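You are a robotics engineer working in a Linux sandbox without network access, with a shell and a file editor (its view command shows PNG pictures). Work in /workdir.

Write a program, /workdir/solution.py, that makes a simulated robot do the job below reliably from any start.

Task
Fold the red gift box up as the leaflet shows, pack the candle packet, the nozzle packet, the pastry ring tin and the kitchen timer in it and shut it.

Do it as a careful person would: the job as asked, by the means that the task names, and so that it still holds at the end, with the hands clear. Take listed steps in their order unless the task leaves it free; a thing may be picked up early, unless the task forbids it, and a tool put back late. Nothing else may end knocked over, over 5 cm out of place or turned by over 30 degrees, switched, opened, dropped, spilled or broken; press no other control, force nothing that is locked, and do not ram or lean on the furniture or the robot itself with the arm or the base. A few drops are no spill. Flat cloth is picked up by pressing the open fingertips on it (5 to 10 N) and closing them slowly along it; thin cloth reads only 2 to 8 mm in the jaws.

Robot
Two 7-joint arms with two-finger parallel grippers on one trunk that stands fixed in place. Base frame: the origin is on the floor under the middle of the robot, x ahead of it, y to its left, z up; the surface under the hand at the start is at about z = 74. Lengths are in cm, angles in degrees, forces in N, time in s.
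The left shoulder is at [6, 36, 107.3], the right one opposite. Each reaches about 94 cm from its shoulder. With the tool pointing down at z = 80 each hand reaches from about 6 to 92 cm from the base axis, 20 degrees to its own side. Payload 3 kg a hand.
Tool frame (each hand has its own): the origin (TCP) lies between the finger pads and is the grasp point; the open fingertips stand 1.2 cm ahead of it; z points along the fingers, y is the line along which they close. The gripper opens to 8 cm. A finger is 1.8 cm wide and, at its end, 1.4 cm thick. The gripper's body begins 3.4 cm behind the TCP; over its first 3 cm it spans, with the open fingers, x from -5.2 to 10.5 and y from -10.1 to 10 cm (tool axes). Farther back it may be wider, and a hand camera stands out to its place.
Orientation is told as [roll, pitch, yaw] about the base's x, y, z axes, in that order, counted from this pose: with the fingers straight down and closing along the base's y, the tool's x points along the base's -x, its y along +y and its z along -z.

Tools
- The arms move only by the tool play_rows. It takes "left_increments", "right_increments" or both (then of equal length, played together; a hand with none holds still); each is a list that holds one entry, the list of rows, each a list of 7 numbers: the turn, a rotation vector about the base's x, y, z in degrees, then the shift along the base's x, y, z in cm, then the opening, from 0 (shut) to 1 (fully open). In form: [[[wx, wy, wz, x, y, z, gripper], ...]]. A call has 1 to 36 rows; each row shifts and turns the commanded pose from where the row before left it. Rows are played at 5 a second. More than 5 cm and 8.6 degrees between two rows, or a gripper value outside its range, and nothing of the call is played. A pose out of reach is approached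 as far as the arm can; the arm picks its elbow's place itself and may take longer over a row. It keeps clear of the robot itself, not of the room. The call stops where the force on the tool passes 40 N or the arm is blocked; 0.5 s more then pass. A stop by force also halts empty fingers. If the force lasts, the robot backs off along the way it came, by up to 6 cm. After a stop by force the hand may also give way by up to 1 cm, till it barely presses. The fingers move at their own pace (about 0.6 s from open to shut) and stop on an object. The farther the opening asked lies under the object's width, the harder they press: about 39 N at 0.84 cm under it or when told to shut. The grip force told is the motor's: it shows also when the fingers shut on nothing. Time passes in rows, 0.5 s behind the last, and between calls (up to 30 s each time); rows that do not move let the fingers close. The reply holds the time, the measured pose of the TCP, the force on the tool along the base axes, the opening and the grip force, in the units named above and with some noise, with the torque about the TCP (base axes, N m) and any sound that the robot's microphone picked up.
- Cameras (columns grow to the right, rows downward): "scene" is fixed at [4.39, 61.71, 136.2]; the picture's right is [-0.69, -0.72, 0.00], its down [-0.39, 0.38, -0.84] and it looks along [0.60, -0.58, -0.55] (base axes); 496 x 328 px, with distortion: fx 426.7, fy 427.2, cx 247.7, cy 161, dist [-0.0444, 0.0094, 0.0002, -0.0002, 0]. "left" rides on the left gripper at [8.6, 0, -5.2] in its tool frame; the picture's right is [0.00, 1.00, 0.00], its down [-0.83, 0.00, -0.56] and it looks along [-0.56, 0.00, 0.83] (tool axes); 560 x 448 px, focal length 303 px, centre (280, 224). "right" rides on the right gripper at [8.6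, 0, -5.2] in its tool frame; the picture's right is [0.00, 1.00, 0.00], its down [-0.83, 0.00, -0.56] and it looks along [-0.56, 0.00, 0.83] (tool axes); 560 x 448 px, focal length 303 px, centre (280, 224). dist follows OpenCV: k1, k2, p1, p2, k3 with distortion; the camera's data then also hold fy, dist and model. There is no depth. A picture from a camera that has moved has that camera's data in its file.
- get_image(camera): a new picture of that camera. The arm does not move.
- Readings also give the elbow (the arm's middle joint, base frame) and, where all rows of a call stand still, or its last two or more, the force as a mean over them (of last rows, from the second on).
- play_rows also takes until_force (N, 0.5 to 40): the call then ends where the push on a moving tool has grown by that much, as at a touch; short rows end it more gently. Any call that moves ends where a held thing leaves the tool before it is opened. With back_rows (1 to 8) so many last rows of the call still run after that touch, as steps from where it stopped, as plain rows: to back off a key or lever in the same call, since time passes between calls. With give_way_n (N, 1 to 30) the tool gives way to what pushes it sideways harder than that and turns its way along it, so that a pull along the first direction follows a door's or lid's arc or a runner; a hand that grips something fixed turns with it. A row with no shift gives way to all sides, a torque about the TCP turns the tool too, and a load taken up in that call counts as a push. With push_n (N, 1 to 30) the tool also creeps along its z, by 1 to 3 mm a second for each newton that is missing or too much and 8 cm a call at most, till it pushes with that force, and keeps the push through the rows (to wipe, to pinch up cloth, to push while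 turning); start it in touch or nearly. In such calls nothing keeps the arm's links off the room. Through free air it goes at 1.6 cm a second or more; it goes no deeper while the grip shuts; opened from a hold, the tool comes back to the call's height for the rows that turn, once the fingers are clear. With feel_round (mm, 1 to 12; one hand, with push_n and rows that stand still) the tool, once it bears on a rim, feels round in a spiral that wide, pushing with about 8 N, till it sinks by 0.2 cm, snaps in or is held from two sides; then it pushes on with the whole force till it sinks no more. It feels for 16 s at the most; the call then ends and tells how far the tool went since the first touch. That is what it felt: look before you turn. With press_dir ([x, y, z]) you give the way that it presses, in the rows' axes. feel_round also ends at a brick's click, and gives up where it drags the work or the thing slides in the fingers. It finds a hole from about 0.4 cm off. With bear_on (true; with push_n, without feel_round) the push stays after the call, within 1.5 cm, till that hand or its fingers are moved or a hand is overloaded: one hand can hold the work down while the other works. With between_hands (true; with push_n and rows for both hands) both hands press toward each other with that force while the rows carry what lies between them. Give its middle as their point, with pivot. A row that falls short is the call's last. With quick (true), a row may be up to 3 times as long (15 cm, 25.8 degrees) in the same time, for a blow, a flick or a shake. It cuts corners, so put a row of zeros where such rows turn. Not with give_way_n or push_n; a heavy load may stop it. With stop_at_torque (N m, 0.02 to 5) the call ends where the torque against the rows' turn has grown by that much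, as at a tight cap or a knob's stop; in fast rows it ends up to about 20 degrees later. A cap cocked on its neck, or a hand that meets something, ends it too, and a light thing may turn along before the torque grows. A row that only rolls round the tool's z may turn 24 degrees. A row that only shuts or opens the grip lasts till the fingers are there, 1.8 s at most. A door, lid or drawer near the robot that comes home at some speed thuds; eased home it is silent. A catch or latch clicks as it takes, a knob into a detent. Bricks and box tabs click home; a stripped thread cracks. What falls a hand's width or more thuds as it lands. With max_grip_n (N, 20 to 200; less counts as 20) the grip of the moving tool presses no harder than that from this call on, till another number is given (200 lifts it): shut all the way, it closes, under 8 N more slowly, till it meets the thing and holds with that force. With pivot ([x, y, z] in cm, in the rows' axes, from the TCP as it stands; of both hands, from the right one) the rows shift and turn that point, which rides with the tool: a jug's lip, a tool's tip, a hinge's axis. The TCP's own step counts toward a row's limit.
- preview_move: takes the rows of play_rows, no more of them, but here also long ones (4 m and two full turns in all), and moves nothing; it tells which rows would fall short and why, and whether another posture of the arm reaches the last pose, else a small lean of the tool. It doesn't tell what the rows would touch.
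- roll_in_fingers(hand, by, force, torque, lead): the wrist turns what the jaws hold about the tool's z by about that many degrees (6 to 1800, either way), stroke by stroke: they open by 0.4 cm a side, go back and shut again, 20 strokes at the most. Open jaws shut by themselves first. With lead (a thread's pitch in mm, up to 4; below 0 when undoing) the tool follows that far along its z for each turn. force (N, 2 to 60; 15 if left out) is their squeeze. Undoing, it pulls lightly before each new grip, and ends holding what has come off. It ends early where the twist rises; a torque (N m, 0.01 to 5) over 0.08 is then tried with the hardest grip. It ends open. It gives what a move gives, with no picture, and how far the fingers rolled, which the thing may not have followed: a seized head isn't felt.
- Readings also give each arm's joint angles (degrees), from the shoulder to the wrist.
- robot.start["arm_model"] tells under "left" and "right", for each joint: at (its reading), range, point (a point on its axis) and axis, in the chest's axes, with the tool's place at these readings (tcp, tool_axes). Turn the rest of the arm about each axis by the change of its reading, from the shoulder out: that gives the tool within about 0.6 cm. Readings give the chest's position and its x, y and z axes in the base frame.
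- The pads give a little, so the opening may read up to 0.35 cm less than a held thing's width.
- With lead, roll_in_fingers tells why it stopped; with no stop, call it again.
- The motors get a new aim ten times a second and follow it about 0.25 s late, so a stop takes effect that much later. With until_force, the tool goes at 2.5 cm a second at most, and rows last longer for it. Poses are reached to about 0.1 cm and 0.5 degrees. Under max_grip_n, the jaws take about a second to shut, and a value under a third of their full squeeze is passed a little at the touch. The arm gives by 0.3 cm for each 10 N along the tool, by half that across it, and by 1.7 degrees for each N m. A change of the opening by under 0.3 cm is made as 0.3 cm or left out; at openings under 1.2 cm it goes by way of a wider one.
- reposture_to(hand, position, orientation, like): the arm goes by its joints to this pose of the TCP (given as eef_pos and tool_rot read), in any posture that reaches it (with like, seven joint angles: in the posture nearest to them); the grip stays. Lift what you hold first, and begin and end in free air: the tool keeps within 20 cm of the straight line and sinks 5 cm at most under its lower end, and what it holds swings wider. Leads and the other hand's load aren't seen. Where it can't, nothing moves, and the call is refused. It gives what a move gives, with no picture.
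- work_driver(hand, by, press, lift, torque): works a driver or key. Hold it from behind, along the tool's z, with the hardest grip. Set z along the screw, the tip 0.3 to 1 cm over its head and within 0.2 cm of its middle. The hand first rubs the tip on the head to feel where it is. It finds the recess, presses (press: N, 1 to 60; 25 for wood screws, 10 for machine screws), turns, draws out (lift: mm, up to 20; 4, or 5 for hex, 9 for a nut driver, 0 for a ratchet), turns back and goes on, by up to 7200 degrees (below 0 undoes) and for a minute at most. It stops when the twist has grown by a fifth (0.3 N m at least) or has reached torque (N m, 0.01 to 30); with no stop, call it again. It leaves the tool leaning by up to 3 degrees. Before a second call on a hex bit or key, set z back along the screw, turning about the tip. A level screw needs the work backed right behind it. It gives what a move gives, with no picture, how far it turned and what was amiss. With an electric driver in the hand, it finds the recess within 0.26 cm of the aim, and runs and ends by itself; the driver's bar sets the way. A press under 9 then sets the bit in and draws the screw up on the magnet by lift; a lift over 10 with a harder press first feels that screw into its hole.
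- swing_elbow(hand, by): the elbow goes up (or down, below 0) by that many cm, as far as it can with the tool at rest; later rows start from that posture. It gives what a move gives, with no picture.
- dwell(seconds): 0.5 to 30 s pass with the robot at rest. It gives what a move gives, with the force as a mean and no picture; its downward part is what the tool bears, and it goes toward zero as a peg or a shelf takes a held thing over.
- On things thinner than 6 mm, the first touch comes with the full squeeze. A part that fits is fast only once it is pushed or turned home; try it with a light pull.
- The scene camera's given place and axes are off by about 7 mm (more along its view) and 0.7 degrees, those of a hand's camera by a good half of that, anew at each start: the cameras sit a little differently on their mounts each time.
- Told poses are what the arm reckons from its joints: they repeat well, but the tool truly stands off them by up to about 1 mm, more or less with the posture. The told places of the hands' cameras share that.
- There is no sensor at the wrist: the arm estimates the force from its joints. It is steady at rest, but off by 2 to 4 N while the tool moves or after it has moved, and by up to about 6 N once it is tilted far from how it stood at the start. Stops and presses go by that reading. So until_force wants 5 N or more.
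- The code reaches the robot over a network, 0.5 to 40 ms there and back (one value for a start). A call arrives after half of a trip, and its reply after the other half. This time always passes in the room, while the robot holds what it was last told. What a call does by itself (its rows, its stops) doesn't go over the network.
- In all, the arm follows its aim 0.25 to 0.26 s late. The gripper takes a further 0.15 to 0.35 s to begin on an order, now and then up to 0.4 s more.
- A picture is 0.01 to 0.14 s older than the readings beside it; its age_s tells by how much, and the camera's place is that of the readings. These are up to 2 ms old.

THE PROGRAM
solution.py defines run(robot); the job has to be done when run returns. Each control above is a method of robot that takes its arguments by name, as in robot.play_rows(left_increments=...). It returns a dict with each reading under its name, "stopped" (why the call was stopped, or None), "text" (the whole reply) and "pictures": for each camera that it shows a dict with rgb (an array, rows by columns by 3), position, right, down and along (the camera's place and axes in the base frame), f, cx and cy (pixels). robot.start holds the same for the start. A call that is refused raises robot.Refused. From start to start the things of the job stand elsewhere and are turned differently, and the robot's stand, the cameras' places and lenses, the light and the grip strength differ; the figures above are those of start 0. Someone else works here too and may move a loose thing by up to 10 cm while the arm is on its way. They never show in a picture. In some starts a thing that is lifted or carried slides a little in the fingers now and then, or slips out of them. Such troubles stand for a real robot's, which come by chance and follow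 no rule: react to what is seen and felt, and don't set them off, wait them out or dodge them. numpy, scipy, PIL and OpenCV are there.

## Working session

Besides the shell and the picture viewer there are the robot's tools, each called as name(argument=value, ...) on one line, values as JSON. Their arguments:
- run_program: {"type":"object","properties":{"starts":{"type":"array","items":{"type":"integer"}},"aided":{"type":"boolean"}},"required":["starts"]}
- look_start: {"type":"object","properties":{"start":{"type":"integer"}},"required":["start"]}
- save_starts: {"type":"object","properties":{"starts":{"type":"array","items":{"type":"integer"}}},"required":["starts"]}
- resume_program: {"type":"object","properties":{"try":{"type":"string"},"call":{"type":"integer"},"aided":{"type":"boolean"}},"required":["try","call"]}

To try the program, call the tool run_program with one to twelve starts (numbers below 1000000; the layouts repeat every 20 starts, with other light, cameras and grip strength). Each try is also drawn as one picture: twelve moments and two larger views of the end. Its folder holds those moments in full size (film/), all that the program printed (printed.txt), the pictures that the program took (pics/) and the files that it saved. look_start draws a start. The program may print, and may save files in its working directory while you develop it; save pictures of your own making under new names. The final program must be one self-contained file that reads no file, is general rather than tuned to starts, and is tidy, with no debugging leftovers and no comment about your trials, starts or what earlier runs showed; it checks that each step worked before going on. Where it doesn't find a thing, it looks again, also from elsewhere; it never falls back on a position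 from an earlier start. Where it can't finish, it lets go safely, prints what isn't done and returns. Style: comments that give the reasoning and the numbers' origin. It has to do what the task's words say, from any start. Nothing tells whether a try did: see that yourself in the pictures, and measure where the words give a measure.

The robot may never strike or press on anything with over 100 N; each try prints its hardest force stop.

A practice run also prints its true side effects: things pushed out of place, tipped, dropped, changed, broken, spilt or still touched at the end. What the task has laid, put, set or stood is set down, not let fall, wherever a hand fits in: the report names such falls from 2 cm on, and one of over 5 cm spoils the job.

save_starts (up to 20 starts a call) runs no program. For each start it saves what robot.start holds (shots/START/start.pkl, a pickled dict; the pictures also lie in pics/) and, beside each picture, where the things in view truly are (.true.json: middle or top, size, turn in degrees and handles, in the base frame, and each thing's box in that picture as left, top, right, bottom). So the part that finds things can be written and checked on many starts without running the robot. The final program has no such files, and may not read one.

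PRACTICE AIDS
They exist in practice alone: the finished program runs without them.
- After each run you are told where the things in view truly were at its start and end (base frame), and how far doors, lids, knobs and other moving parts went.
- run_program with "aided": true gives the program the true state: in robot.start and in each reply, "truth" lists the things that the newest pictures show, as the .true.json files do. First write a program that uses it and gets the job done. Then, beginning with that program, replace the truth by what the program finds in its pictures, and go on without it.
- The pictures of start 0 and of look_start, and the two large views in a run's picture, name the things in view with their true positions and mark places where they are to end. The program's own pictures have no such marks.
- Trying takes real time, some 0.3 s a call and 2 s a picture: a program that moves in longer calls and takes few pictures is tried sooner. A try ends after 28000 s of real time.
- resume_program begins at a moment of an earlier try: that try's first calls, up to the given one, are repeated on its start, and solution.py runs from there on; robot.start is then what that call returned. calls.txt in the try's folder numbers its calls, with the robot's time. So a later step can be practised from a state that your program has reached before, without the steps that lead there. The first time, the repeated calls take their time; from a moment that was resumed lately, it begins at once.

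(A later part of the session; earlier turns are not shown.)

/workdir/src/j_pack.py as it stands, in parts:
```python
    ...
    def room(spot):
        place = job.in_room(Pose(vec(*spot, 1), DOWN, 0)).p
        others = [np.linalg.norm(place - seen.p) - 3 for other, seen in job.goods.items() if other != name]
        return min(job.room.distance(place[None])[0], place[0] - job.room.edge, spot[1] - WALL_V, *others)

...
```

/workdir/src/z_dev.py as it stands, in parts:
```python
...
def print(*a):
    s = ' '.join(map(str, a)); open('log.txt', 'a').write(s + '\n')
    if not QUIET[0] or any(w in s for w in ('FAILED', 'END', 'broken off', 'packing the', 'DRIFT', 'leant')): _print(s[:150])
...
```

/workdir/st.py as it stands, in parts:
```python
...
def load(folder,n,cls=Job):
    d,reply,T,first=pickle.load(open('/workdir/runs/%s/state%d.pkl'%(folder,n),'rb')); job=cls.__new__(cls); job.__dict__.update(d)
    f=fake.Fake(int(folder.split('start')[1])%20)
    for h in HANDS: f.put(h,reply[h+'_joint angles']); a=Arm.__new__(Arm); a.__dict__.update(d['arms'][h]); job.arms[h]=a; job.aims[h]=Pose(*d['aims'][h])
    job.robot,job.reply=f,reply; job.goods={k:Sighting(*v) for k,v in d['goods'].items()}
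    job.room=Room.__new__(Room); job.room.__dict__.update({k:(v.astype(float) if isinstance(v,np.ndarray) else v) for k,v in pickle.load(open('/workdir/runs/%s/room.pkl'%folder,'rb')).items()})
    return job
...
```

```bash
cd /workdir && for s in 0 11 13; do echo "=== $s"; cut -c1-200 runs/071_start$s/log.txt; done
```

```text
=== 0
== #0 find the things
== #19 fold up the sides
#19 t20 lift_side  score 4.0 [ 69.4 -14.2  -0.2] force=14 side=near lean=22 worker=right 
lift_side broken off: stopped in row 26 (left hand): the force on the tool passed its limit at 40 N (the readings are from after the stop); the commanded pose is now the measured one
  #45 inspect q1.00 err [-0.14  0.07  0.03] NS=0.7/2.5
#45 t58 lift_side  score 4.0 [ 70.4 -13.9   3. ] force=15 side=near lean=22 worker=right 
  #71 inspect q1.00 err [-0.09  0.05 -0.33] NS=24.1/23.5
#71 t102 stand_side  score 4.0 [ 71.1 -13.9   4.7] peak=131.0 side=near lean=22 worker=right 
  #93 inspect q1.00 err [-0.14 -0.01  0.21] NS=73.1/72.9 NFE=-0.3/0.0 NBE=-0.4/0.0
#93 t139 stand_side  score 4.0 [ 71.4 -13.8   5.2] peak=154.72 side=near lean=22 worker=right 
  #115 inspect q0.99 err [-0.14  0.04  0.45] NS=85.4/85.4 NFE=-7.6/-7.6 NBE=-7.6/-7.7
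#115 t174 lift_side PLACE score 4.0 [ 60. -14.  15.] force=14 side=far lean=22 worker=left 
#115 t174 slide_box  score 4.0 [ 71.6 -13.8   5.4] lean=0 camera=1 hand=right 
  #134 inspect q0.99 err [-0.1   0.06 -0.22] 
#134 t205 lift_side  score 4.0 [ 59.9 -14.   14.8] force=14 side=far lean=22 worker=left 
=== 11
== #0 find the things
== #19 fold up the sides
#19 t22 lift_side  score 3.3 [ 55.  -35.5  10.4] force=14 side=near lean=22 worker=right 
  #47 inspect q0.99 err [-0.17 -0.02  0.15] NS=24.1/21.1
#47 t69 stand_side  score 3.3 [ 55.7 -35.5  12.2] peak=131.0 side=near lean=14 worker=right 
  #69 inspect q0.99 err [-0.12  0.08 -0.52] NS=72.5/72.5 NFE=0.3/0.0 NBE=-0.8/0.0
#69 t105 stand_side  score 3.3 [ 56.  -35.6  12.5] peak=155.98 side=near lean=14 worker=right 
  #91 inspect q0.99 err [-0.12 -0.02 -0.22] NS=86.6/86.6 NFE=-11.2/-11.0 NBE=-11.3/-11.2
#91 t142 lift_side PLACE score 4.0 [ 47. -34.  30.] force=14 side=far lean=22 worker=left 
#91 t142 slide_box  score 4.0 [ 56.2 -35.7  12.8] lean=20 camera=1 hand=right 
  #110 inspect q0.99 err [-0.15 -0.    0.13] 
#110 t173 lift_side  score 4.0 [ 47.  -34.   30.1] force=14 side=far lean=22 worker=left 
  #137 inspect q0.99 err [-0.15 -0.06 -0.01] FS=26.1/25.6
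#137 t217 stand_side  score 4.0 [ 47.  -34.2  31. ] peak=156.76 side=far lean=22 worker=right 
  #160 inspect q0.98 err [-0.16 -0.02 -0.3 ] FS=85.2/85.6 FFE=-10.8/-10.8 FBE=-11.4/-10.9
== #160 fold in the ears
#160 t258 fold_ears  score 4.0 [ 46.8 -34.2  30.7] worker=right peaks={'far': 151, 'near': 151} lean=20 tilt=0 
  #185 inspect q0.99 err [-0.11 -0.04 -0.4 ] NS=84.0/84.4 FS=85.5/85.9 NBE=82.4/84.2 FBE=82.4/83.5
       FBE 85.0
       NBE 85.0
#185 t308 fold_ears  score 4.0 [ 46.9 -34.3  30.6] worker=left peaks={'far': 142, 'near': 142} lean=20 tilt=0 
  #210 inspect q0.99 err [-0.1  -0.02 -0.39] NS=85.4/85.5 FS=83.6/84.0 NFE=77.1/78.1 FFE=76.4/76.7
       FFE 78.0
       NFE 80.0
== #210 fold and lock the front wall
#210 t356 lift_front  score 4.0 [ 46.9 -34.3  30.6] force=10 lean=20 camera=-1 
  #242 inspect q0.99 err [-0.07 -0.01 -0.4 ] fr=1.9/0.1 to=-8.9/1.3 in=11.0/1.3
#242 t411 lift_front  score 4.0 [ 46.9 -34.4  30.6] force=11 lean=20 camera=-1 
  #274 inspect q0.99 err [-0.03 -0.02 -0.46] fr=1.0/0.0 to=-0.4/0.0 in=0.3/-0.0
#274 t466 lift_front  score 4.0 [ 47.  -34.5  30.5] force=12 lean=20 camera=-1 
  #306 inspect q0.99 err [-0.13 -0.05 -0.56] fr=3.5/0.5 to=-2.5/0.2 in=-1.7/0.3
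FAILED could not lift the front
=== 13
== #0 find the things
== #20 fold up the sides
#20 t20 lift_side  score 4.0 [ 57.9 -27.4  31.2] force=14 side=near lean=22 worker=right 
  #47 inspect q0.99 err [-0.   -0.09  0.  ] NS=28.8/21.4
#47 t65 stand_side  score 4.0 [ 58.4 -27.2  33. ] peak=131.0 side=near lean=22 worker=right 
  #72 inspect q1.00 err [-0.04 -0.14  0.34] NS=73.4/73.2 NFE=-0.6/0.0 NBE=0.2/0.0
#72 t106 stand_side  score 4.0 [ 58.6 -27.1  33.3] peak=154.25 side=near lean=22 worker=right 
  #95 inspect q0.99 err [-0.02 -0.19  0.45] NS=86.0/86.0 NFE=-9.2/-9.0 NBE=-9.1/-9.3
#95 t144 lift_side PLACE score 4.0 [ 57. -26.  30.] force=14 side=far lean=22 worker=left 
#95 t144 slide_box  score 4.0 [ 58.6 -27.1  33.4] lean=0 camera=1 hand=right 
  #114 inspect q0.99 err [-0.04 -0.11 -0.4 ] 
#114 t174 lift_side  score 3.9 [ 57.  -26.1  29.6] force=14 side=far lean=22 worker=left 
  #141 inspect q0.99 err [-0.05 -0.08 -0.51] FS=28.7/28.0
#141 t218 stand_side  score 4.0 [ 56.8 -26.3  30.5] peak=156.03 side=far lean=14 worker=right 
  #163 inspect q0.99 err [-0.07 -0.17  0.3 ] FS=85.0/85.2 FFE=-9.9/-9.5 FBE=-10.0/-9.7
== #163 fold in the ears
#163 t256 fold_ears  score 4.0 [ 56.8 -26.4  30.3] worker=right peaks={'far': 151, 'near': 151} lean=20 tilt=0 
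  #188 inspect q0.98 err [-0.03 -0.13  0.27] NS=86.1/86.3 FS=82.4/82.5 NBE=82.4/83.8 FBE=82.4/81.0
       FBE 81.0
       NBE 84.0
#188 t305 fold_ears  score 4.0 [ 56.9 -26.4  30.3] worker=left peaks={'far': 142, 'near': 142} lean=20 tilt=0 
  #213 inspect q0.97 err [-0.03 -0.19 -0.43] NS=86.6/86.5 FS=77.7/77.8 NFE=77.1/78.7 FFE=77.0/76.0
       FFE 76.0
       NFE 79.0
== #213 fold and lock the front wall
#213 t353 lift_front  score 4.0 [ 56.9 -26.6  30.6] force=10 lean=20 camera=-1 
  #245 inspect q0.97 err [ 0.02 -0.13  0.36] fr=0.9/0.4 to=-0.2/1.1 in=0.2/1.0
#245 t408 lift_front  score 4.0 [ 56.9 -26.7  30.4] force=11 lean=20 camera=-1 
  #277 inspect q0.97 err [-0.01 -0.14  0.13] fr=-0.8/0.3 to=2.7/-0.3 in=-1.9/-0.3
#277 t462 lift_front  score 4.0 [ 57.  -26.9  30.1] force=12 lean=20 camera=-1 
  #309 inspect q0.97 err [ 0.02 -0.11  0.03] fr=0.0/-0.0 to=-0.6/-0.0 in=-0.0/0.0
FAILED could not lift the front
```

```bash
cd /workdir && for s in 17 3 5; do echo "=== $s"; cut -c1-160 runs/071_start$s/log.txt; done; tail -8 runs/071_start0/calls.txt | cut -c1-250
```

```text
=== 17
== #0 find the things
== #19 fold up the sides
#19 t20 lift_side  score 4.0 [ 52.  -30.2 -14.5] force=14 side=near lean=22 worker=left 
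  #46 inspect q1.00 err [0.03 0.07 0.32] NS=28.8/21.9
#46 t64 stand_side  score 3.3 [ 52.3 -30.3 -15.7] peak=131.0 side=near lean=14 worker=right 
  #68 inspect q1.00 err [-0.04  0.04 -0.2 ] NS=73.3/73.3 NFE=-0.2/0.0 NBE=0.0/0.1
#68 t99 stand_side  score 3.3 [ 52.7 -30.5 -15.2] peak=154.42 side=near lean=14 worker=right 
  #90 inspect q0.99 err [-0.01  0.11  0.11] NS=86.1/86.2 NFE=-9.9/-9.7 NBE=-9.5/-10.0
#90 t136 lift_side PLACE score 4.0 [ 49. -34.   0.] force=14 side=far lean=22 worker=right 
#90 t136 slide_box  score 4.0 [ 52.8 -30.5 -14.9] lean=0 camera=1 hand=left 
  #109 inspect q0.99 err [-0.    0.02  0.23] 
#109 t164 lift_side  score 2.4 [ 49.  -34.    0.2] force=14 side=far lean=22 worker=right 
  #136 inspect q0.99 err [-0.06  0.03  0.18] FS=28.8/28.4
#136 t208 stand_side  score 3.6 [ 48.8 -34.1  -0.8] peak=155.95 side=far lean=14 worker=right 
  #158 inspect q0.98 err [-0.04  0.01 -0.07] FS=84.9/85.0 FFE=-9.2/-8.7 FBE=-9.5/-9.0
== #158 fold in the ears
#158 t246 fold_ears  score 3.4 [ 48.8 -34.1  -1.1] worker=right peaks={'far': 151, 'near': 151} lean=26 tilt=10 
  #186 inspect q0.99 err [-0.01  0.   -0.07] NS=86.5/86.5 FS=80.4/80.4 NBE=82.4/84.9 FBE=82.1/81.1
       FBE 81.0
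       NBE 85.0
#186 t302 fold_ears  score 4.0 [ 48.8 -34.1  -1.1] worker=left peaks={'far': 142, 'near': 142} lean=20 tilt=10 
  #211 inspect q0.98 err [0.07 0.03 0.27] NS=87.1/86.8 FS=76.1/76.0 NFE=77.4/77.1 FFE=76.5/76.2
       FFE 78.0
       NFE 79.0
== #211 fold and lock the front wall
#211 t350 lift_front  score 4.0 [ 48.7 -34.2  -0.7] force=10 lean=20 camera=-1 
  #243 inspect q0.98 err [ 0.05  0.03 -0.04] fr=-3.3/0.3 to=8.4/0.2 in=-2.1/0.2
#243 t408 lift_front  score 4.0 [ 48.7 -34.3  -1. ] force=11 lean=20 camera=-1 
  #275 inspect q0.99 err [ 0.01  0.07 -0.32] fr=-1.3/0.2 to=2.2/0.6 in=0.3/-1.0
#275 t463 lift_front  score 4.0 [ 48.6 -34.4  -1.3] force=12 lean=20 camera=-1 
  #307 inspect q0.99 err [ 0.02  0.01 -0.32] fr=3.9/2.7 to=0.2/17.4 in=16.8/0.4
FAILED could not lift the front
=== 3
== #0 find the things
== #20 fold up the sides
#20 t21 lift_side  score 4.0 [ 58.9 -26.3 -27.9] force=14 side=near lean=22 worker=left 
  #47 inspect q0.97 err [ 0.    0.16 -0.41] NS=32.4/22.0
#47 t65 stand_side  score 1.8 [ 59.2 -26.5 -29.4] peak=131.0 side=near lean=22 worker=right 
  #70 inspect q0.99 err [-0.01  0.17 -0.5 ] NS=33.8/22.1 NFE=-4.6/0.0 NBE=-8.5/0.1
#70 t103 stand_side  score 2.2 [ 59.4 -26.6 -29.5] peak=166 side=near lean=14 worker=right 
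  #94 inspect q0.97 err [-0.06  0.2  -0.29] NS=88.4/87.7 NFE=-17.5/-18.5 NBE=-18.6/-18.7
#94 t143 lift_side PLACE score 4.0 [ 55. -26.   0.] force=14 side=far lean=22 worker=right 
#94 t143 slide_box  score 4.0 [ 59.7 -26.8 -29.3] lean=0 camera=1 hand=left 
  #113 inspect q0.98 err [-0.1   0.12  0.05] 
#113 t175 lift_side  score 4.0 [ 54.9 -26.    0.1] force=14 side=far lean=22 worker=right 
  #141 inspect q0.97 err [-0.06  0.11 -0.36] FS=31.2/28.2
#141 t220 stand_side  score 3.3 [ 54.6 -26.   -1.4] peak=163.52 side=far lean=14 worker=right 
  #163 inspect q0.97 err [-0.1   0.08 -0.58] FS=87.8/87.6 FFE=-17.5/-18.1 FBE=-17.5/-18.3
== #163 fold in the ears
#163 t258 fold_ears  score 3.8 [ 54.6 -26.   -1.6] worker=right peaks={'far': 153, 'near': 153} lean=20 tilt=0 
  #188 inspect q0.97 err [-0.03  0.13  0.37] NS=88.7/88.0 FS=83.4/83.2 NBE=82.5/87.4 FBE=82.4/83.5
       FBE 85.0
       NBE 88.0
#188 t308 fold_ears  score 4.0 [ 54.6 -26.   -1.6] worker=left peaks={'far': 144, 'near': 144} lean=20 tilt=0 
  #213 inspect q0.98 err [-0.06  0.12 -0.58] NS=88.9/88.4 FS=81.1/80.8 NFE=77.3/80.5 FFE=75.6/76.2
       FFE 74.0
       NFE 80.0
== #213 fold and lock the front wall
#213 t356 lift_front PLACE score 4.0 [ 55. -30.   0.] force=10 lean=20 camera=-1 
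#213 t356 slide_box  score 4.0 [ 54.5 -26.   -1.6] lean=0 camera=1 hand=right 
  #232 inspect q0.98 err [-0.07  0.09  0.09] 
#232 t387 lift_front  score 4.0 [ 54.9 -29.9   0.1] force=10 lean=20 camera=-1 
  #264 inspect q0.97 err [ 0.01  0.1  -0.04] fr=-2.4/0.5 to=8.6/0.1 in=-1.4/0.0
#264 t442 lift_front  score 4.0 [ 54.9 -30.1  -0. ] force=11 lean=20 camera=-1 
  #296 inspect q0.97 err [ 0.01  0.11 -0.27] fr=-0.6/0.6 to=12.5/1.1 in=-8.3/1.2
#296 t496 lift_front  score 4.0 [ 54.9 -30.2  -0.3] force=12 lean=20 camera=-1 
  #328 inspect q0.98 err [-0.04  0.16 -0.35] fr=-2.0/0.0 to=4.9/0.0 in=0.5/0.3
FAILED could not lift the front
=== 5
== #0 find the things
== #20 fold up the sides
#20 t20 lift_side  score 3.6 [ 53.  -16.   14.9] force=14 side=near lean=22 worker=left 
lift_side broken off: the table is not felt beside the card
  #46 inspect q0.99 err [0.   0.04 0.06] NS=-0.5/1.0
#46 t54 lift_side  score 3.3 [ 53.  -16.   15.1] force=15 side=near lean=22 worker=left 
lift_side broken off: the table is not felt beside the card
  #69 inspect q1.00 err [-0.07  0.11  0.18] NS=-0.7/0.9
#69 t84 lift_side  score 4.0 [ 53.  -16.   15.2] force=16 side=near lean=22 worker=left 
lift_side broken off: the table is not felt beside the card
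  #92 inspect q0.99 err [ 0.02  0.14 -0.68] NS=-0.4/1.0
FAILED could not lift the near side
142 213.7 s play_rows
143 215.3 s play_rows
144 217.1 s play_rows
145 218.9 s play_rows
146 220.7 s play_rows
147 221.4 s play_rows
148 222.6 s play_rows
149 230.4 s play_rows
```

```bash
cd /workdir && cat ex/x1.py; grep -n "def prise" -A32 runs/068_start7/solution.py; grep -n "def lift_front" -A26 runs/068_start7/solution.py
```

```text
def show(job, hand, edge, tag):
    if not isinstance(job, Job): return
    p, R, _ = job.in_box(measured(job.reply, hand)); tip = p + R @ (0, 0, TIP) - edge.hinge
    b = SPY.true_box(); Rb = box_frame(job.box)[0]
    f = lambda h: (Rb.T @ job.reply[h + '_ft_force']).round(0)
    print('   ', tag, 'r %.2f z %.2f' % (tip @ edge.out, tip[2]), 'NS %.1f FS %.1f' % (b['near side'], b['far side']), vec(b['x'], b['y'], b['yaw']).round(1), 'W', f(hand), 'H', f(OTHER[hand]))
def press(job, hand, way, force, poses):
    job.play({hand: [job.in_room(p) for p in poses]}, push_n=force, press_dir=(box_frame(job.box)[0] @ unit(way)).tolist())
def prise(job, hand, edge, force):
    length = edge.length
    job.approach(hand, edge.back(length + 0.7, 8), edge.back(length + 0.7, 1))
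    z = job.touch(hand, edge.back(length + 0.7, -0.6), 5) - 0.6
    show(job, hand, edge, 'table')
    job.approach(hand, edge.back(length + 0.7, z + 0.4))
    job.go(hand, edge.back(length + 0.3, z + 0.08), step=0.25)
    show(job, hand, edge, 'ready')
    press(job, hand, -edge.out - 0.15 * UP, force, [edge.back(length * cos(a) + 0.3, z + 0.08 + length * sin(a)) for a in [0] * 10 + [1, 2, 3.5, 5, 7] + list(np.arange(9.5, TOP, 2.5))])
    show(job, hand, edge, 'up')
    job.wait(3)
    show(job, hand, edge, 'held')
    job.go(hand, shifted(job.aim(hand), 1.5 * edge.out - 0.8 * UP), edge.back(length + 1.3, 2), edge.back(length + 1.3, 8), step=0.5)
    show(job, hand, edge, 'off')
def lift_side(job, side, worker, lean, bite):
    s, holder = SIDE[side], OTHER[worker]
    edge = Edge(vec(s * SIDE_U, 6 * SIGN[worker], 0), s * U, WALL, across(worker))
    beside = job.box['far side' if side == 'near' else 'near side'] > 15
    pin = tool((2.9 * s * beside, 2.5 * SIGN[holder], CARD), across(holder, lean), 6 if beside else 8)
    begin(job, **{holder: shifted(pin, 12 * UP + 3 * SIGN[holder] * V), worker: edge.back(2, 14)})
    job.go(holder, shifted(pin, 6 * UP))
    hold_down(job, holder, pin, 27)
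    prise(job, worker, edge, bite)
    let_go(job, holder)
    leave(job)
TOP = 46
def test(job):
    for side in SIDE:
        attempt(job, lift_side, options(bite=[14], side=[side], lean=(22, 14), worker=HANDS), {side + ' side': 20}, False)
STEPS = (STEPS[0], ('test', test))
1051:def prise(job, hand, edge, bite):
1052-    """Raise a flat panel by a few degrees, since no fingertip gets under the card as it lies.
1053-
1054-    The fingers stand on the table and push `bite` cm into the edge, which loads the arm like a
1055-    spring with about 10 N; friction then carries the edge up with them.
1056-    """
1057-    length = edge.length
1058-    job.approach(hand, edge.back(length - 3, 8), edge.back(length - 3, 1.2))
1059-    # The arm's height is only good to a millimetre, so it is taken from a touch on the card.
1060-    card = job.touch(hand, edge.back(length - 3, -0.3), 5) - 0.3
1061-    job.expect(abs(card - CARD) < 0.35, 'the card is not felt where it should lie')
1062-    z = card - CARD - 0.12
1063-    job.approach(hand, edge.back(length - 3, 1), edge.back(length + 0.55, 1), edge.back(length + 0.55, z + 0.4),
1064-                 step=1.5)
1065-    job.go(hand, edge.back(length + 0.45, z), edge.back(length - bite, z), step=0.25)
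1066-    job.go(hand, *[edge.back(length * cos(a) - bite, z + 0.96 * length * sin(a))
1067-                   for a in (1, 2, 4, 7, 10, 13, 16, 19, 22, 24)])
1068-    job.wait(3)
1069-    job.go(hand, edge.back(length - 0.4, 0.19 * length), edge.back(length + 0.2, 0.8),
1070-           edge.back(length + 0.8, 0.7), edge.back(length + 0.8, 3), step=0.5)
1071-
1072-
1073-def scoop(job, hand, edge, arc):
1074-    """Catch the slightly raised edge with a finger pad and take it along (r, z, tilt) points."""
1075-    length = edge.length
1076-    job.approach(hand, *[edge.pad(length + 0.8, 3, 2.6)] * 3, edge.pad(length + 0.7, 0.2, 2.6), step=2)
1077-    job.go(hand, edge.pad(length + 0.4, 0.2, 2.6), edge.pad(length - 0.45, 0.2, 2.6), step=0.25)
1078-    job.go(hand, *[edge.pad(*point) for point in arc])
1079-    job.wait(2)
1080-
1081-
1082-def overbend(job, hand, edge, now, peak):
1083-    """Push a half-raised panel over to `peak` degrees, hold it there and let it come back."""
1186:def lift_front(job, camera, lean, bite):
1187-    """Lift the front's three panels by their free edge; they curl as they come up."""
1188-    edge = Edge(WALL_V * V, V, FRONT_END - WALL_V, axes(-UP, camera * U))
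1189-    pin_by_palm(job, 'right', lean, edge.back(7, 12))
1190-    prise(job, 'left', edge, bite)
1191-    scoop(job, 'left', edge, [(r * cos(a), r * sin(a) - 0.6, np.interp(a, (25, 60), (2.6, 20)))
1192-                              for a in (7, 10, 13, 16, 20, 24, *range(28, 66, 4))
1193-                              for r in [np.interp(a, (4, 20, 40, 70), (9.85, 9.6, 9.4, 9.3))]])
1194-    job.go('left', edge.pad(5.85, 7, 20), edge.pad(8.85, 4.5, 10), edge.pad(10.6, 4.5), edge.pad(10.6, 9), step=1)
1195-    let_go(job, 'right')
1196-    leave(job)
1197-
1198-
1199-def front_edge(box):
1200-    """Where the front's free edge is, in the box's frame."""
1201-    R, t = panel_frames(dict(box, x=0, y=0, yaw=0))['inner']
1202-    return R @ (FRONT_END * V) + t - TABLE * UP
1203-
1204-
1205-def close_front(job, camera, lean):
1206-    """Stand the front wall, roll the inner wall over the ears and press its tabs home.
1207-
1208-    The fingers work over one tab, 5 cm from the middle, where they miss the other hand's bracket.
1209-    """
1210-    edge = Edge(vec(5 * camera, WALL_V, 0), V, FRONT_END - WALL_V, axes(-UP, camera * U))
1211-
1212-    def over_top(f, tilt=20):
```

```bash
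cd /workdir && ls runs/071_start0/ runs/071_start0/film | head -40; cat runs/071_start0/printed.txt | tail -20 | cut -c1-200; ls runs/071_start5/ 
```

```text
runs/071_start0/:
calls.txt
film
film.png
goods.pkl
log.txt
looks.pkl
pics
printed.txt
room.pkl
solution.py
state0.pkl
state115.pkl
state19.pkl
state45.pkl
state71.pkl
state93.pkl

runs/071_start0/film:
00_0s.png
01_15s.png
02_34s.png
03_50s.png
04_68s.png
05_90s.png
06_107s.png
07_129s.png
08_154s.png
09_173s.png
10_205s.png
11_230s.png
    ~~~~~~~~~^^^^^^^^^^^^^^^^^^^^^^^^^^^^^^^^^^^^^^^^^
  File "solution.py", line 690, in press
    self.play({hand: list(map(self.in_room, poses))}, slack=np.inf, push_n=force,
    ~~~~~~~~~^^^^^^^^^^^^^^^^^^^^^^^^^^^^^^^^^^^^^^^^^^^^^^^^^^^^^^^^^^^^^^^^^^^^
              press_dir=(box_frame(self.box)[0] @ unit(way)).tolist())
              ^^^^^^^^^^^^^^^^^^^^^^^^^^^^^^^^^^^^^^^^^^^^^^^^^^^^^^^^
  File "solution.py", line 1982, in _checked
    try: return _play(s, rows, **k)
                ~~~~~^^^^^^^^^^^^^^
  File "solution.py", line 767, in play
    self.reply = self.robot.play_rows(**increments, **options)
                 ~~~~~~~~~~~~~~~~~~~~^^^^^^^^^^^^^^^^^^^^^^^^^
  File "solution.py", line 1906, in call
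    o = getattr(s.r, name)(**kw); s.n += 1; s.note(o); s.clock = o.get('clock', s.clock)
    return self._answer()
           ~~~~~~~~~~~~^^
Refused: row 1 steps farther than a row can; nothing moved
calls.txt
film
film.png
goods.pkl
log.txt
looks.pkl
pics
printed.txt
room.pkl
solution.py
state0.pkl
state20.pkl
state46.pkl
state69.pkl
```

```bash
cd /workdir && cat st.py; python - <<'E'
import pickle,glob
for s in (0,3,5,11,13,17):
    r=pickle.load(open(f'runs/071_start{s}/room.pkl','rb')); print(s, r['edge'])
E
sed -n 20,60p runs/071_start5/calls.txt | tr '\n' ';'; python -c "
from PIL import Image
im=Image.open('/workdir/runs/071_start5/film.png'); print(im.size)"
```

```text
"""job from a saved state, on the kinematic stand-in"""
import sys,glob,pickle,time,fake
exec(''.join(open(f).read() for f in sorted(glob.glob('/workdir/src/[a-k]_*.py'))))
np.set_printoptions(precision=1,suppress=True,linewidth=200)
def load(folder,n,cls=Job):
    d,reply,T,first=pickle.load(open('/workdir/runs/%s/state%d.pkl'%(folder,n),'rb')); job=cls.__new__(cls); job.__dict__.update(d)
    f=fake.Fake(int(folder.split('start')[1])%20)
    for h in HANDS: f.put(h,reply[h+'_joint angles']); a=Arm.__new__(Arm); a.__dict__.update(d['arms'][h]); job.arms[h]=a; job.aims[h]=Pose(*d['aims'][h])
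    job.robot,job.reply=f,reply; job.goods={k:Sighting(*v) for k,v in d['goods'].items()}
    job.room=Room.__new__(Room); job.room.__dict__.update({k:(v.astype(float) if isinstance(v,np.ndarray) else v) for k,v in pickle.load(open('/workdir/runs/%s/room.pkl'%folder,'rb')).items()})
    return job
def where(job):
    B={h:job.arms[h].balls(job.joints(h))[0] for h in HANDS}
    G=np.linalg.norm(B['left'][:,None,:3]-B['right'][None,:,:3],axis=2)-B['left'][:,3:]-B['right'][:,3]; G[ARM_BALLS:,ARM_BALLS:]=99
    i,j=np.unravel_index(G.argmin(),G.shape); return 'gap %.1f L%d R%d'%(G.min(),i,j),B['left'][i],B['right'][j],job.joints('left')[0].round(),job.joints('right')[0].round()
0 45.0
3 40.0
5 40.0
11 35.0
13 45.0
17 40.0
20 20.0 s play_rows;21 22.2 s reposture_to;22 23.7 s reposture_to;23 25.1 s reposture_to;24 26.5 s reposture_to;25 27.7 s reposture_to;26 29.0 s play_rows;27 30.6 s play_rows;28 30.7 s get_image;29 30.8 s get_image;30 32.0 s play_rows;31 32.9 s play_rows;32 34.5 s play_rows;33 36.3 s play_rows;34 38.0 s play_rows;35 39.9 s play_rows;36 41.5 s play_rows;37 42.2 s play_rows;38 44.4 s play_rows;39 45.7 s play_rows;40 46.5 s play_rows;41 48.4 s play_rows;42 50.5 s reposture_to;43 52.4 s reposture_to;44 54.5 s play_rows;45 54.5 s get_image;46 54.6 s get_image;47 56.1 s reposture_to;48 57.1 s reposture_to;49 58.4 s play_rows;50 60.0 s play_rows;51 60.1 s get_image;52 60.1 s get_image;53 61.4 s play_rows;54 62.3 s play_rows;55 64.1 s play_rows;56 65.8 s play_rows;57 67.5 s play_rows;58 69.5 s play_rows;59 71.2 s play_rows;60 72.0 s play_rows;(1280, 1000)
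```

View /workdir/runs/071_start5/film.png

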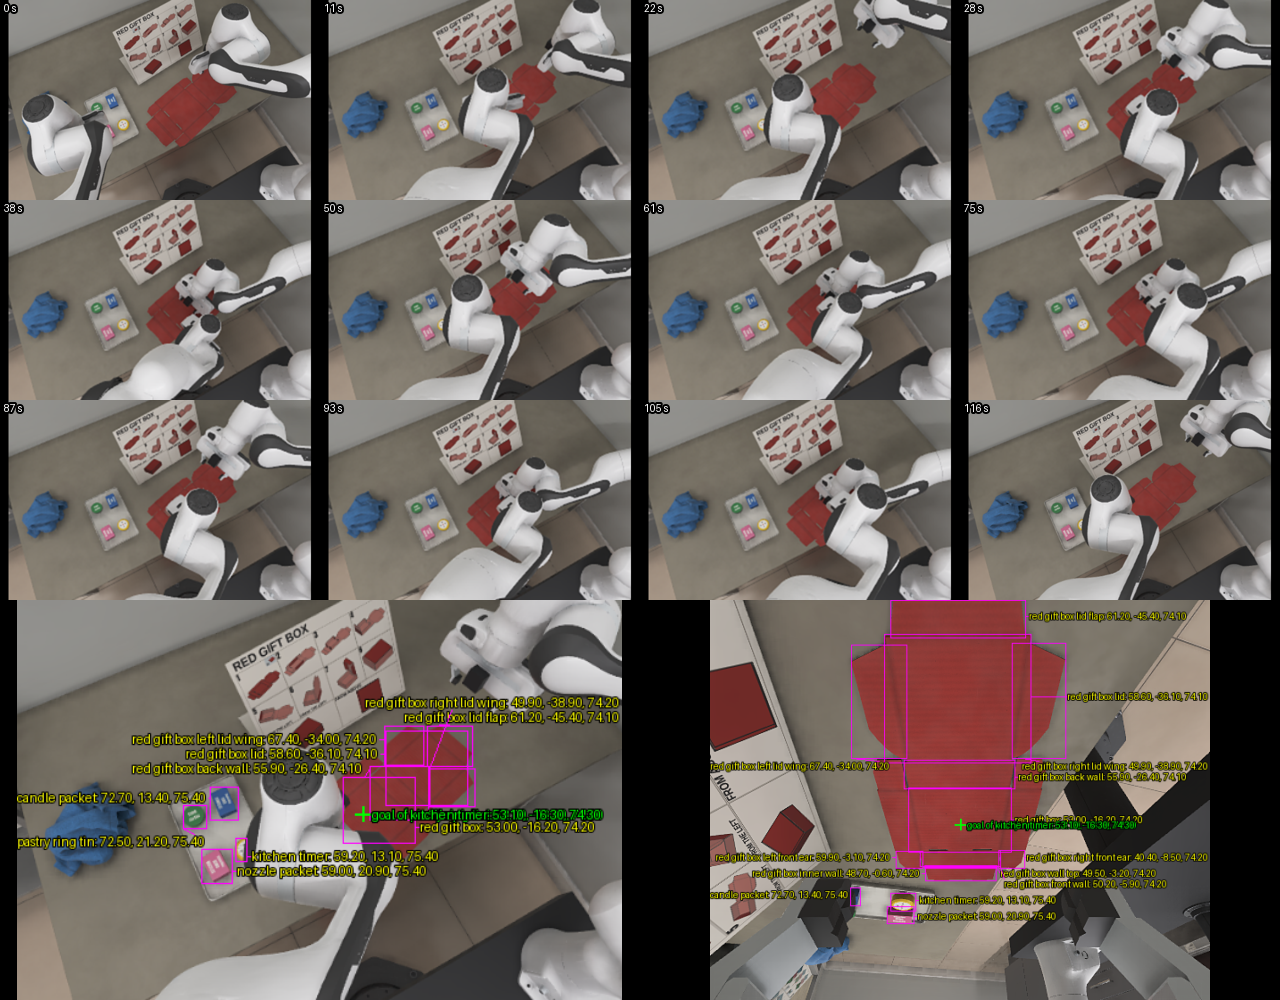

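```bash
cd /workdir
grep -n "\.press(" src/*.py; cat ed.py; cat dev.sh; sed -n 1,200p src/i_lid.py
```

```text
src/h_tray.py:90:    job.press(hand, arc, -edge.out - 0.15 * UP, force)
def sub(f,a,b,n=1):
    f=f if '/' in f or f.endswith('.py') else [g for g in __import__('glob').glob('/workdir/src/%s_*.py'%f)][0]
    s=open(f).read(); assert a in s,(f,a); assert n!=1 or s.count(a)==1,('many',f,a); open(f,'w').write(s.replace(a,b))
def between(f,a,b,new):
    f=f if '/' in f or f.endswith('.py') else [g for g in __import__('glob').glob('/workdir/src/%s_*.py'%f)][0]
    s=open(f).read(); i=s.index(a); j=s.index(b,i+1) if b else len(s); open(f,'w').write(s[:i]+new+s[j:])
# dev.sh 'RESUME=("060_start9",12); STOP=3'
cat src/[a-k]_*.py src/z_dev.py > solution.py; echo "$1" >> solution.py; python -c "import ast;ast.parse(open('solution.py').read())"


# ---------------------------------------------------------------------------------------------
# Motions for the back wall and the lid
# ---------------------------------------------------------------------------------------------
def lid_frame(back, lid):
    """The lid's hinge, the direction to its free end and the normal of its inner face."""
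    total = back + lid
    return (vec(0, -WALL_V - WALL * cos(back), CARD / 2 + WALL * sin(back)),
            vec(0, -cos(total), sin(total)), vec(0, sin(total), cos(total)))


def front_grip(camera, lean):
    """Jaws open round the top of the double front wall; the body leans away from the camera."""
    return Pose(vec(0, DOUBLE_V, 3.7), leaning(-camera * U, lean, camera * U), 4)


def take(job, hand, grip, widths):
    """Go in along the fingers and pinch a wall."""
    job.approach(hand, shifted(grip, -6 * grip.R[:, 2]), grip)
    job.pinch(hand, widths, 30)


def give_up(job, hand):
    job.grip(hand, 4)
    job.go(hand, shifted(job.aim(hand), -6 * job.aim(hand).R[:, 2]), step=2)


def roll_tray(job, hand, camera, lean):
    """Fold the back crease by rolling the tray onto its back wall; the lid stays on the table."""
    grip = front_grip(camera, lean)
    hinge = vec(0, -WALL_V, CARD / 2)

    def rolled(degrees):
        R = turn(U, degrees)
        return moved(grip._replace(opening=0), R, hinge - R @ hinge - 0.12 * UP)

    begin(job, **{hand: at_height(shifted(grip, -6 * grip.R[:, 2]), 17)})
    take(job, hand, grip, (0.6, 1.4))
    job.go(hand, *map(rolled, np.linspace(0, 91, 23)))
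    job.wait(SOAK)
    job.go(hand, *map(rolled, np.linspace(91, 0, 20)))
    give_up(job, hand)
    leave(job)


def twist_tab(job, name, camera, lean, holder_camera):
    """The left hand holds the tray while the right pinches a wing or the flap and turns it in.

    The fingers allow about 100 degrees before they meet the lid, of which some 55 stay.
    """
    hinge, along, normal = lid_frame(job.box['back'], job.box['lid'])
    if name == 'flap':
        hinge, out, toward = hinge + LID * along, along, -U
    else:
        out = SIDE[name.split()[0]] * U
        hinge, toward = hinge + WING_U * out + 11.8 * along, along

    def at(a, opening=0):
        radial = cos(a) * out + sin(a) * normal
        z = -cos(lean) * radial - sin(lean) * toward
        return Pose(hinge + 2.75 * radial, axes(z, camera * (sin(lean) * radial - cos(lean) * toward)), opening)

    hold, now = front_grip(holder_camera, 0), job.box[name]
    ready = shifted(at(now, 4), -6 * at(now).R[:, 2])
    begin(job, left=at_height(hold, 17), right=ready)
    take(job, 'left', hold, (0.6, 1.4))
    take(job, 'right', at(now, 4), (0.1, 0.7))
    job.go('right', *map(at, np.linspace(now, 102, 22)))
    job.wait(4)
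    job.go('right', *map(at, np.linspace(102, 52, 10)))
    give_up(job, 'right')
    give_up(job, 'left')
    leave(job)


def stand_wings(job, tilt, peaks):
    """The left hand pins the lid's root on the table while the right overbends the wings.

    Leaning by 30 degrees, the left gripper also keeps the tray from tipping up.  Its fingers stay
    within 3.2 cm of the middle, which the wings do not reach.
    """
    def root(a):
        return tool(vec(0, -WALL_V, CARD / 2) + turn(U, -a) @ (0, -6.9, 0.6), across('left', 30), 3.6)

    above = job.box['back'] + 20
    waiting = tool((0, -24, 24), across('right', tilt), 8)
    begin(job, left=at_height(root(above), 16), right=waiting)
    job.approach('left', root(above))
    job.go('left', *map(root, np.arange(above, 3, -4)))
    job.touch('left', shifted(root(0), -0.8 * UP), 8)
    job.bear_on('left', shifted(root(0), -0.45 * UP), 24)
    for side, peak in peaks.items():
        edge = Edge(vec(SIDE[side] * WING_U, -23.6, 0), SIDE[side] * U, WING, across('right', tilt))
        overbend(job, 'right', edge, job.box[side + ' wing'], peak)
    job.go('right', waiting)
    let_go(job, 'left')
    job.go('left', root(45), at_height(root(45), 14), step=1)
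    leave(job)


def lid_at(total):
    """The lid's frame as it is pushed over: the back wall rises first, till it meets the ears."""
    back = total if total < 60 else np.interp(total, (60, 75, 100, 114), (60, 71, 86, 90))
    return lid_frame(back, total - back)


def shut_lid(job, lean):
    """The right hand raises the lid from behind and presses it down; the left tucks the flap in."""
    def finger(point, slant, opening=8, depth=1.0):
        """The right hand's front finger on a point: with its back (depth 1) or its pad (0)."""
        return tool(point, leaning(-V, slant, -U), opening, (opening / 2 + depth * FINGER) * V)

    def on_lid(total, distance, slant=28, opening=8, depth=1.0):
        hinge, along, normal = lid_at(total)
        return finger(hinge + distance * along - CARD / 2 * normal, slant, opening, depth)

    def lifting(total):
        if total > 60:
            return on_lid(total, LID - 1.5, 30, np.interp(total, (70, 110), (0, 8)))
        pose = on_lid(total, LID, 30, 0)    # the lid's end rides on the slanting finger
        return shifted(pose, np.interp(total, (34, 55), (0.7, 1.5)) * pose.R[:, 2])

    def on_ridge(total, slant=0):
        """Pressing straight down on the flap's hinge, so that the box does not slide."""
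        hinge, along, _ = lid_at(total)
        return finger(hinge + LID * along + CARD / 2 * UP, slant, depth=0.5)

    def backing(gape):
        """The front finger on the lid, `gape` degrees from shut, and the rear one behind the back wall."""
        reach = 8 * cos(28) - 0.2
        return finger((0, -WALL_V + reach, 5.23 + reach * np.tan(np.radians(gape))), 28, depth=0)

    def fence(v, z, slant):
        """The corner of the left fingers' end that is nearest to the box."""
        pose = tool((0, v, z), across('left', slant), 3)
        return shifted(pose, 0.9 * pose.R[:, 0])

    # While the lid is pushed over, the left fingers stand before the front wall.  At this slant the
    # gripper's body is 0.8 cm off the flap's way and its camera 1.2 cm above the table.
    stop = fence(WALL_V + 0.2, 4.4, 47)
    total = job.box['back'] + job.box['lid']
    if job.box['lid'] < 25:
        hold = tool((-SIDE_U, 3.5, 3.2), across('left', 35), 3)
        behind = shifted(lifting(total), -5 * V)
        begin(job, left=shifted(hold, -14 * hold.R[:, 2]), right=at_height(behind, max(behind.p[2], 18)))
        take(job, 'left', hold, (0.1, 0.7))
        job.approach('right', behind, shifted(lifting(total), -V))
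        job.go('right', *map(lifting, np.append(np.arange(total, 124, 4), 124)))
        job.go('right', on_lid(124, 14.5, 10), on_lid(124, 15.2, 0), on_ridge(124), step=0.7)
        give_up(job, 'left')
        job.approach('left', shifted(stop, vec(0, 5, 5)), shifted(stop, V))
        job.go('left', stop)
        # The wings enter the tray on the way to 143 degrees.  Then the finger slides back along the
        # lid, slanting so that it does not drag the box, and clears the flap for the left hand.
        job.go('right', *map(on_ridge, np.linspace(124, 143, 14)))
        job.go('right', *[on_ridge(143, slant) for slant in np.linspace(0, 29, 8)])
        job.go('right', on_lid(143, LID), on_lid(143, 8.9), step=0.5)
        job.go('right', *[on_lid(total, 8.9) for total in np.linspace(143, 152, 5)],
               *[on_lid(total, 7.5, depth=0) for total in np.linspace(152, 160, 5)], backing(18))
    else:
        # A lid that has been down before stands about upright, and a level push brings it over.
        behind = finger((0, -16, 8.5), 40, depth=0)
        begin(job, left=shifted(stop, vec(0, 8, 12)), right=shifted(behind, vec(0, -8, 10)))
        job.approach('left', shifted(stop, vec(0, 5, 5)), shifted(stop, V))
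        job.go('left', stop)
        job.approach('right', shifted(behind, -4 * V), behind)
        job.go('right', backing(18), step=0.6)
    # To clear the inner wall the flap has to be at 98 degrees when the lid is 15 degrees from shut.
    # The fingers' almost upright sides push it there; a push from above would only sink the lid.
    job.approach('left', shifted(stop, 4 * V), fence(13, 6.1, lean), fence(11, 6.1, lean))
    job.go('left', fence(6.6, 6.1, lean), step=0.35)
    try:
        job.expect(job.touch('right', backing(11.5), 10) < 0.3, 'the flap does not go in')
    except Trouble:
        job.go('right', shifted(job.aim('right'), vec(0, -3, 4)), step=1)
        raise
    job.go('left', fence(8.8, 6.3, lean), fence(12, 12, lean), step=1)
    job.touch('right', backing(-1), 25)
    job.wait(SOAK)
    job.go('right', shifted(job.aim('right'), vec(0, -2, 5)), step=1)
    leave(job)
```

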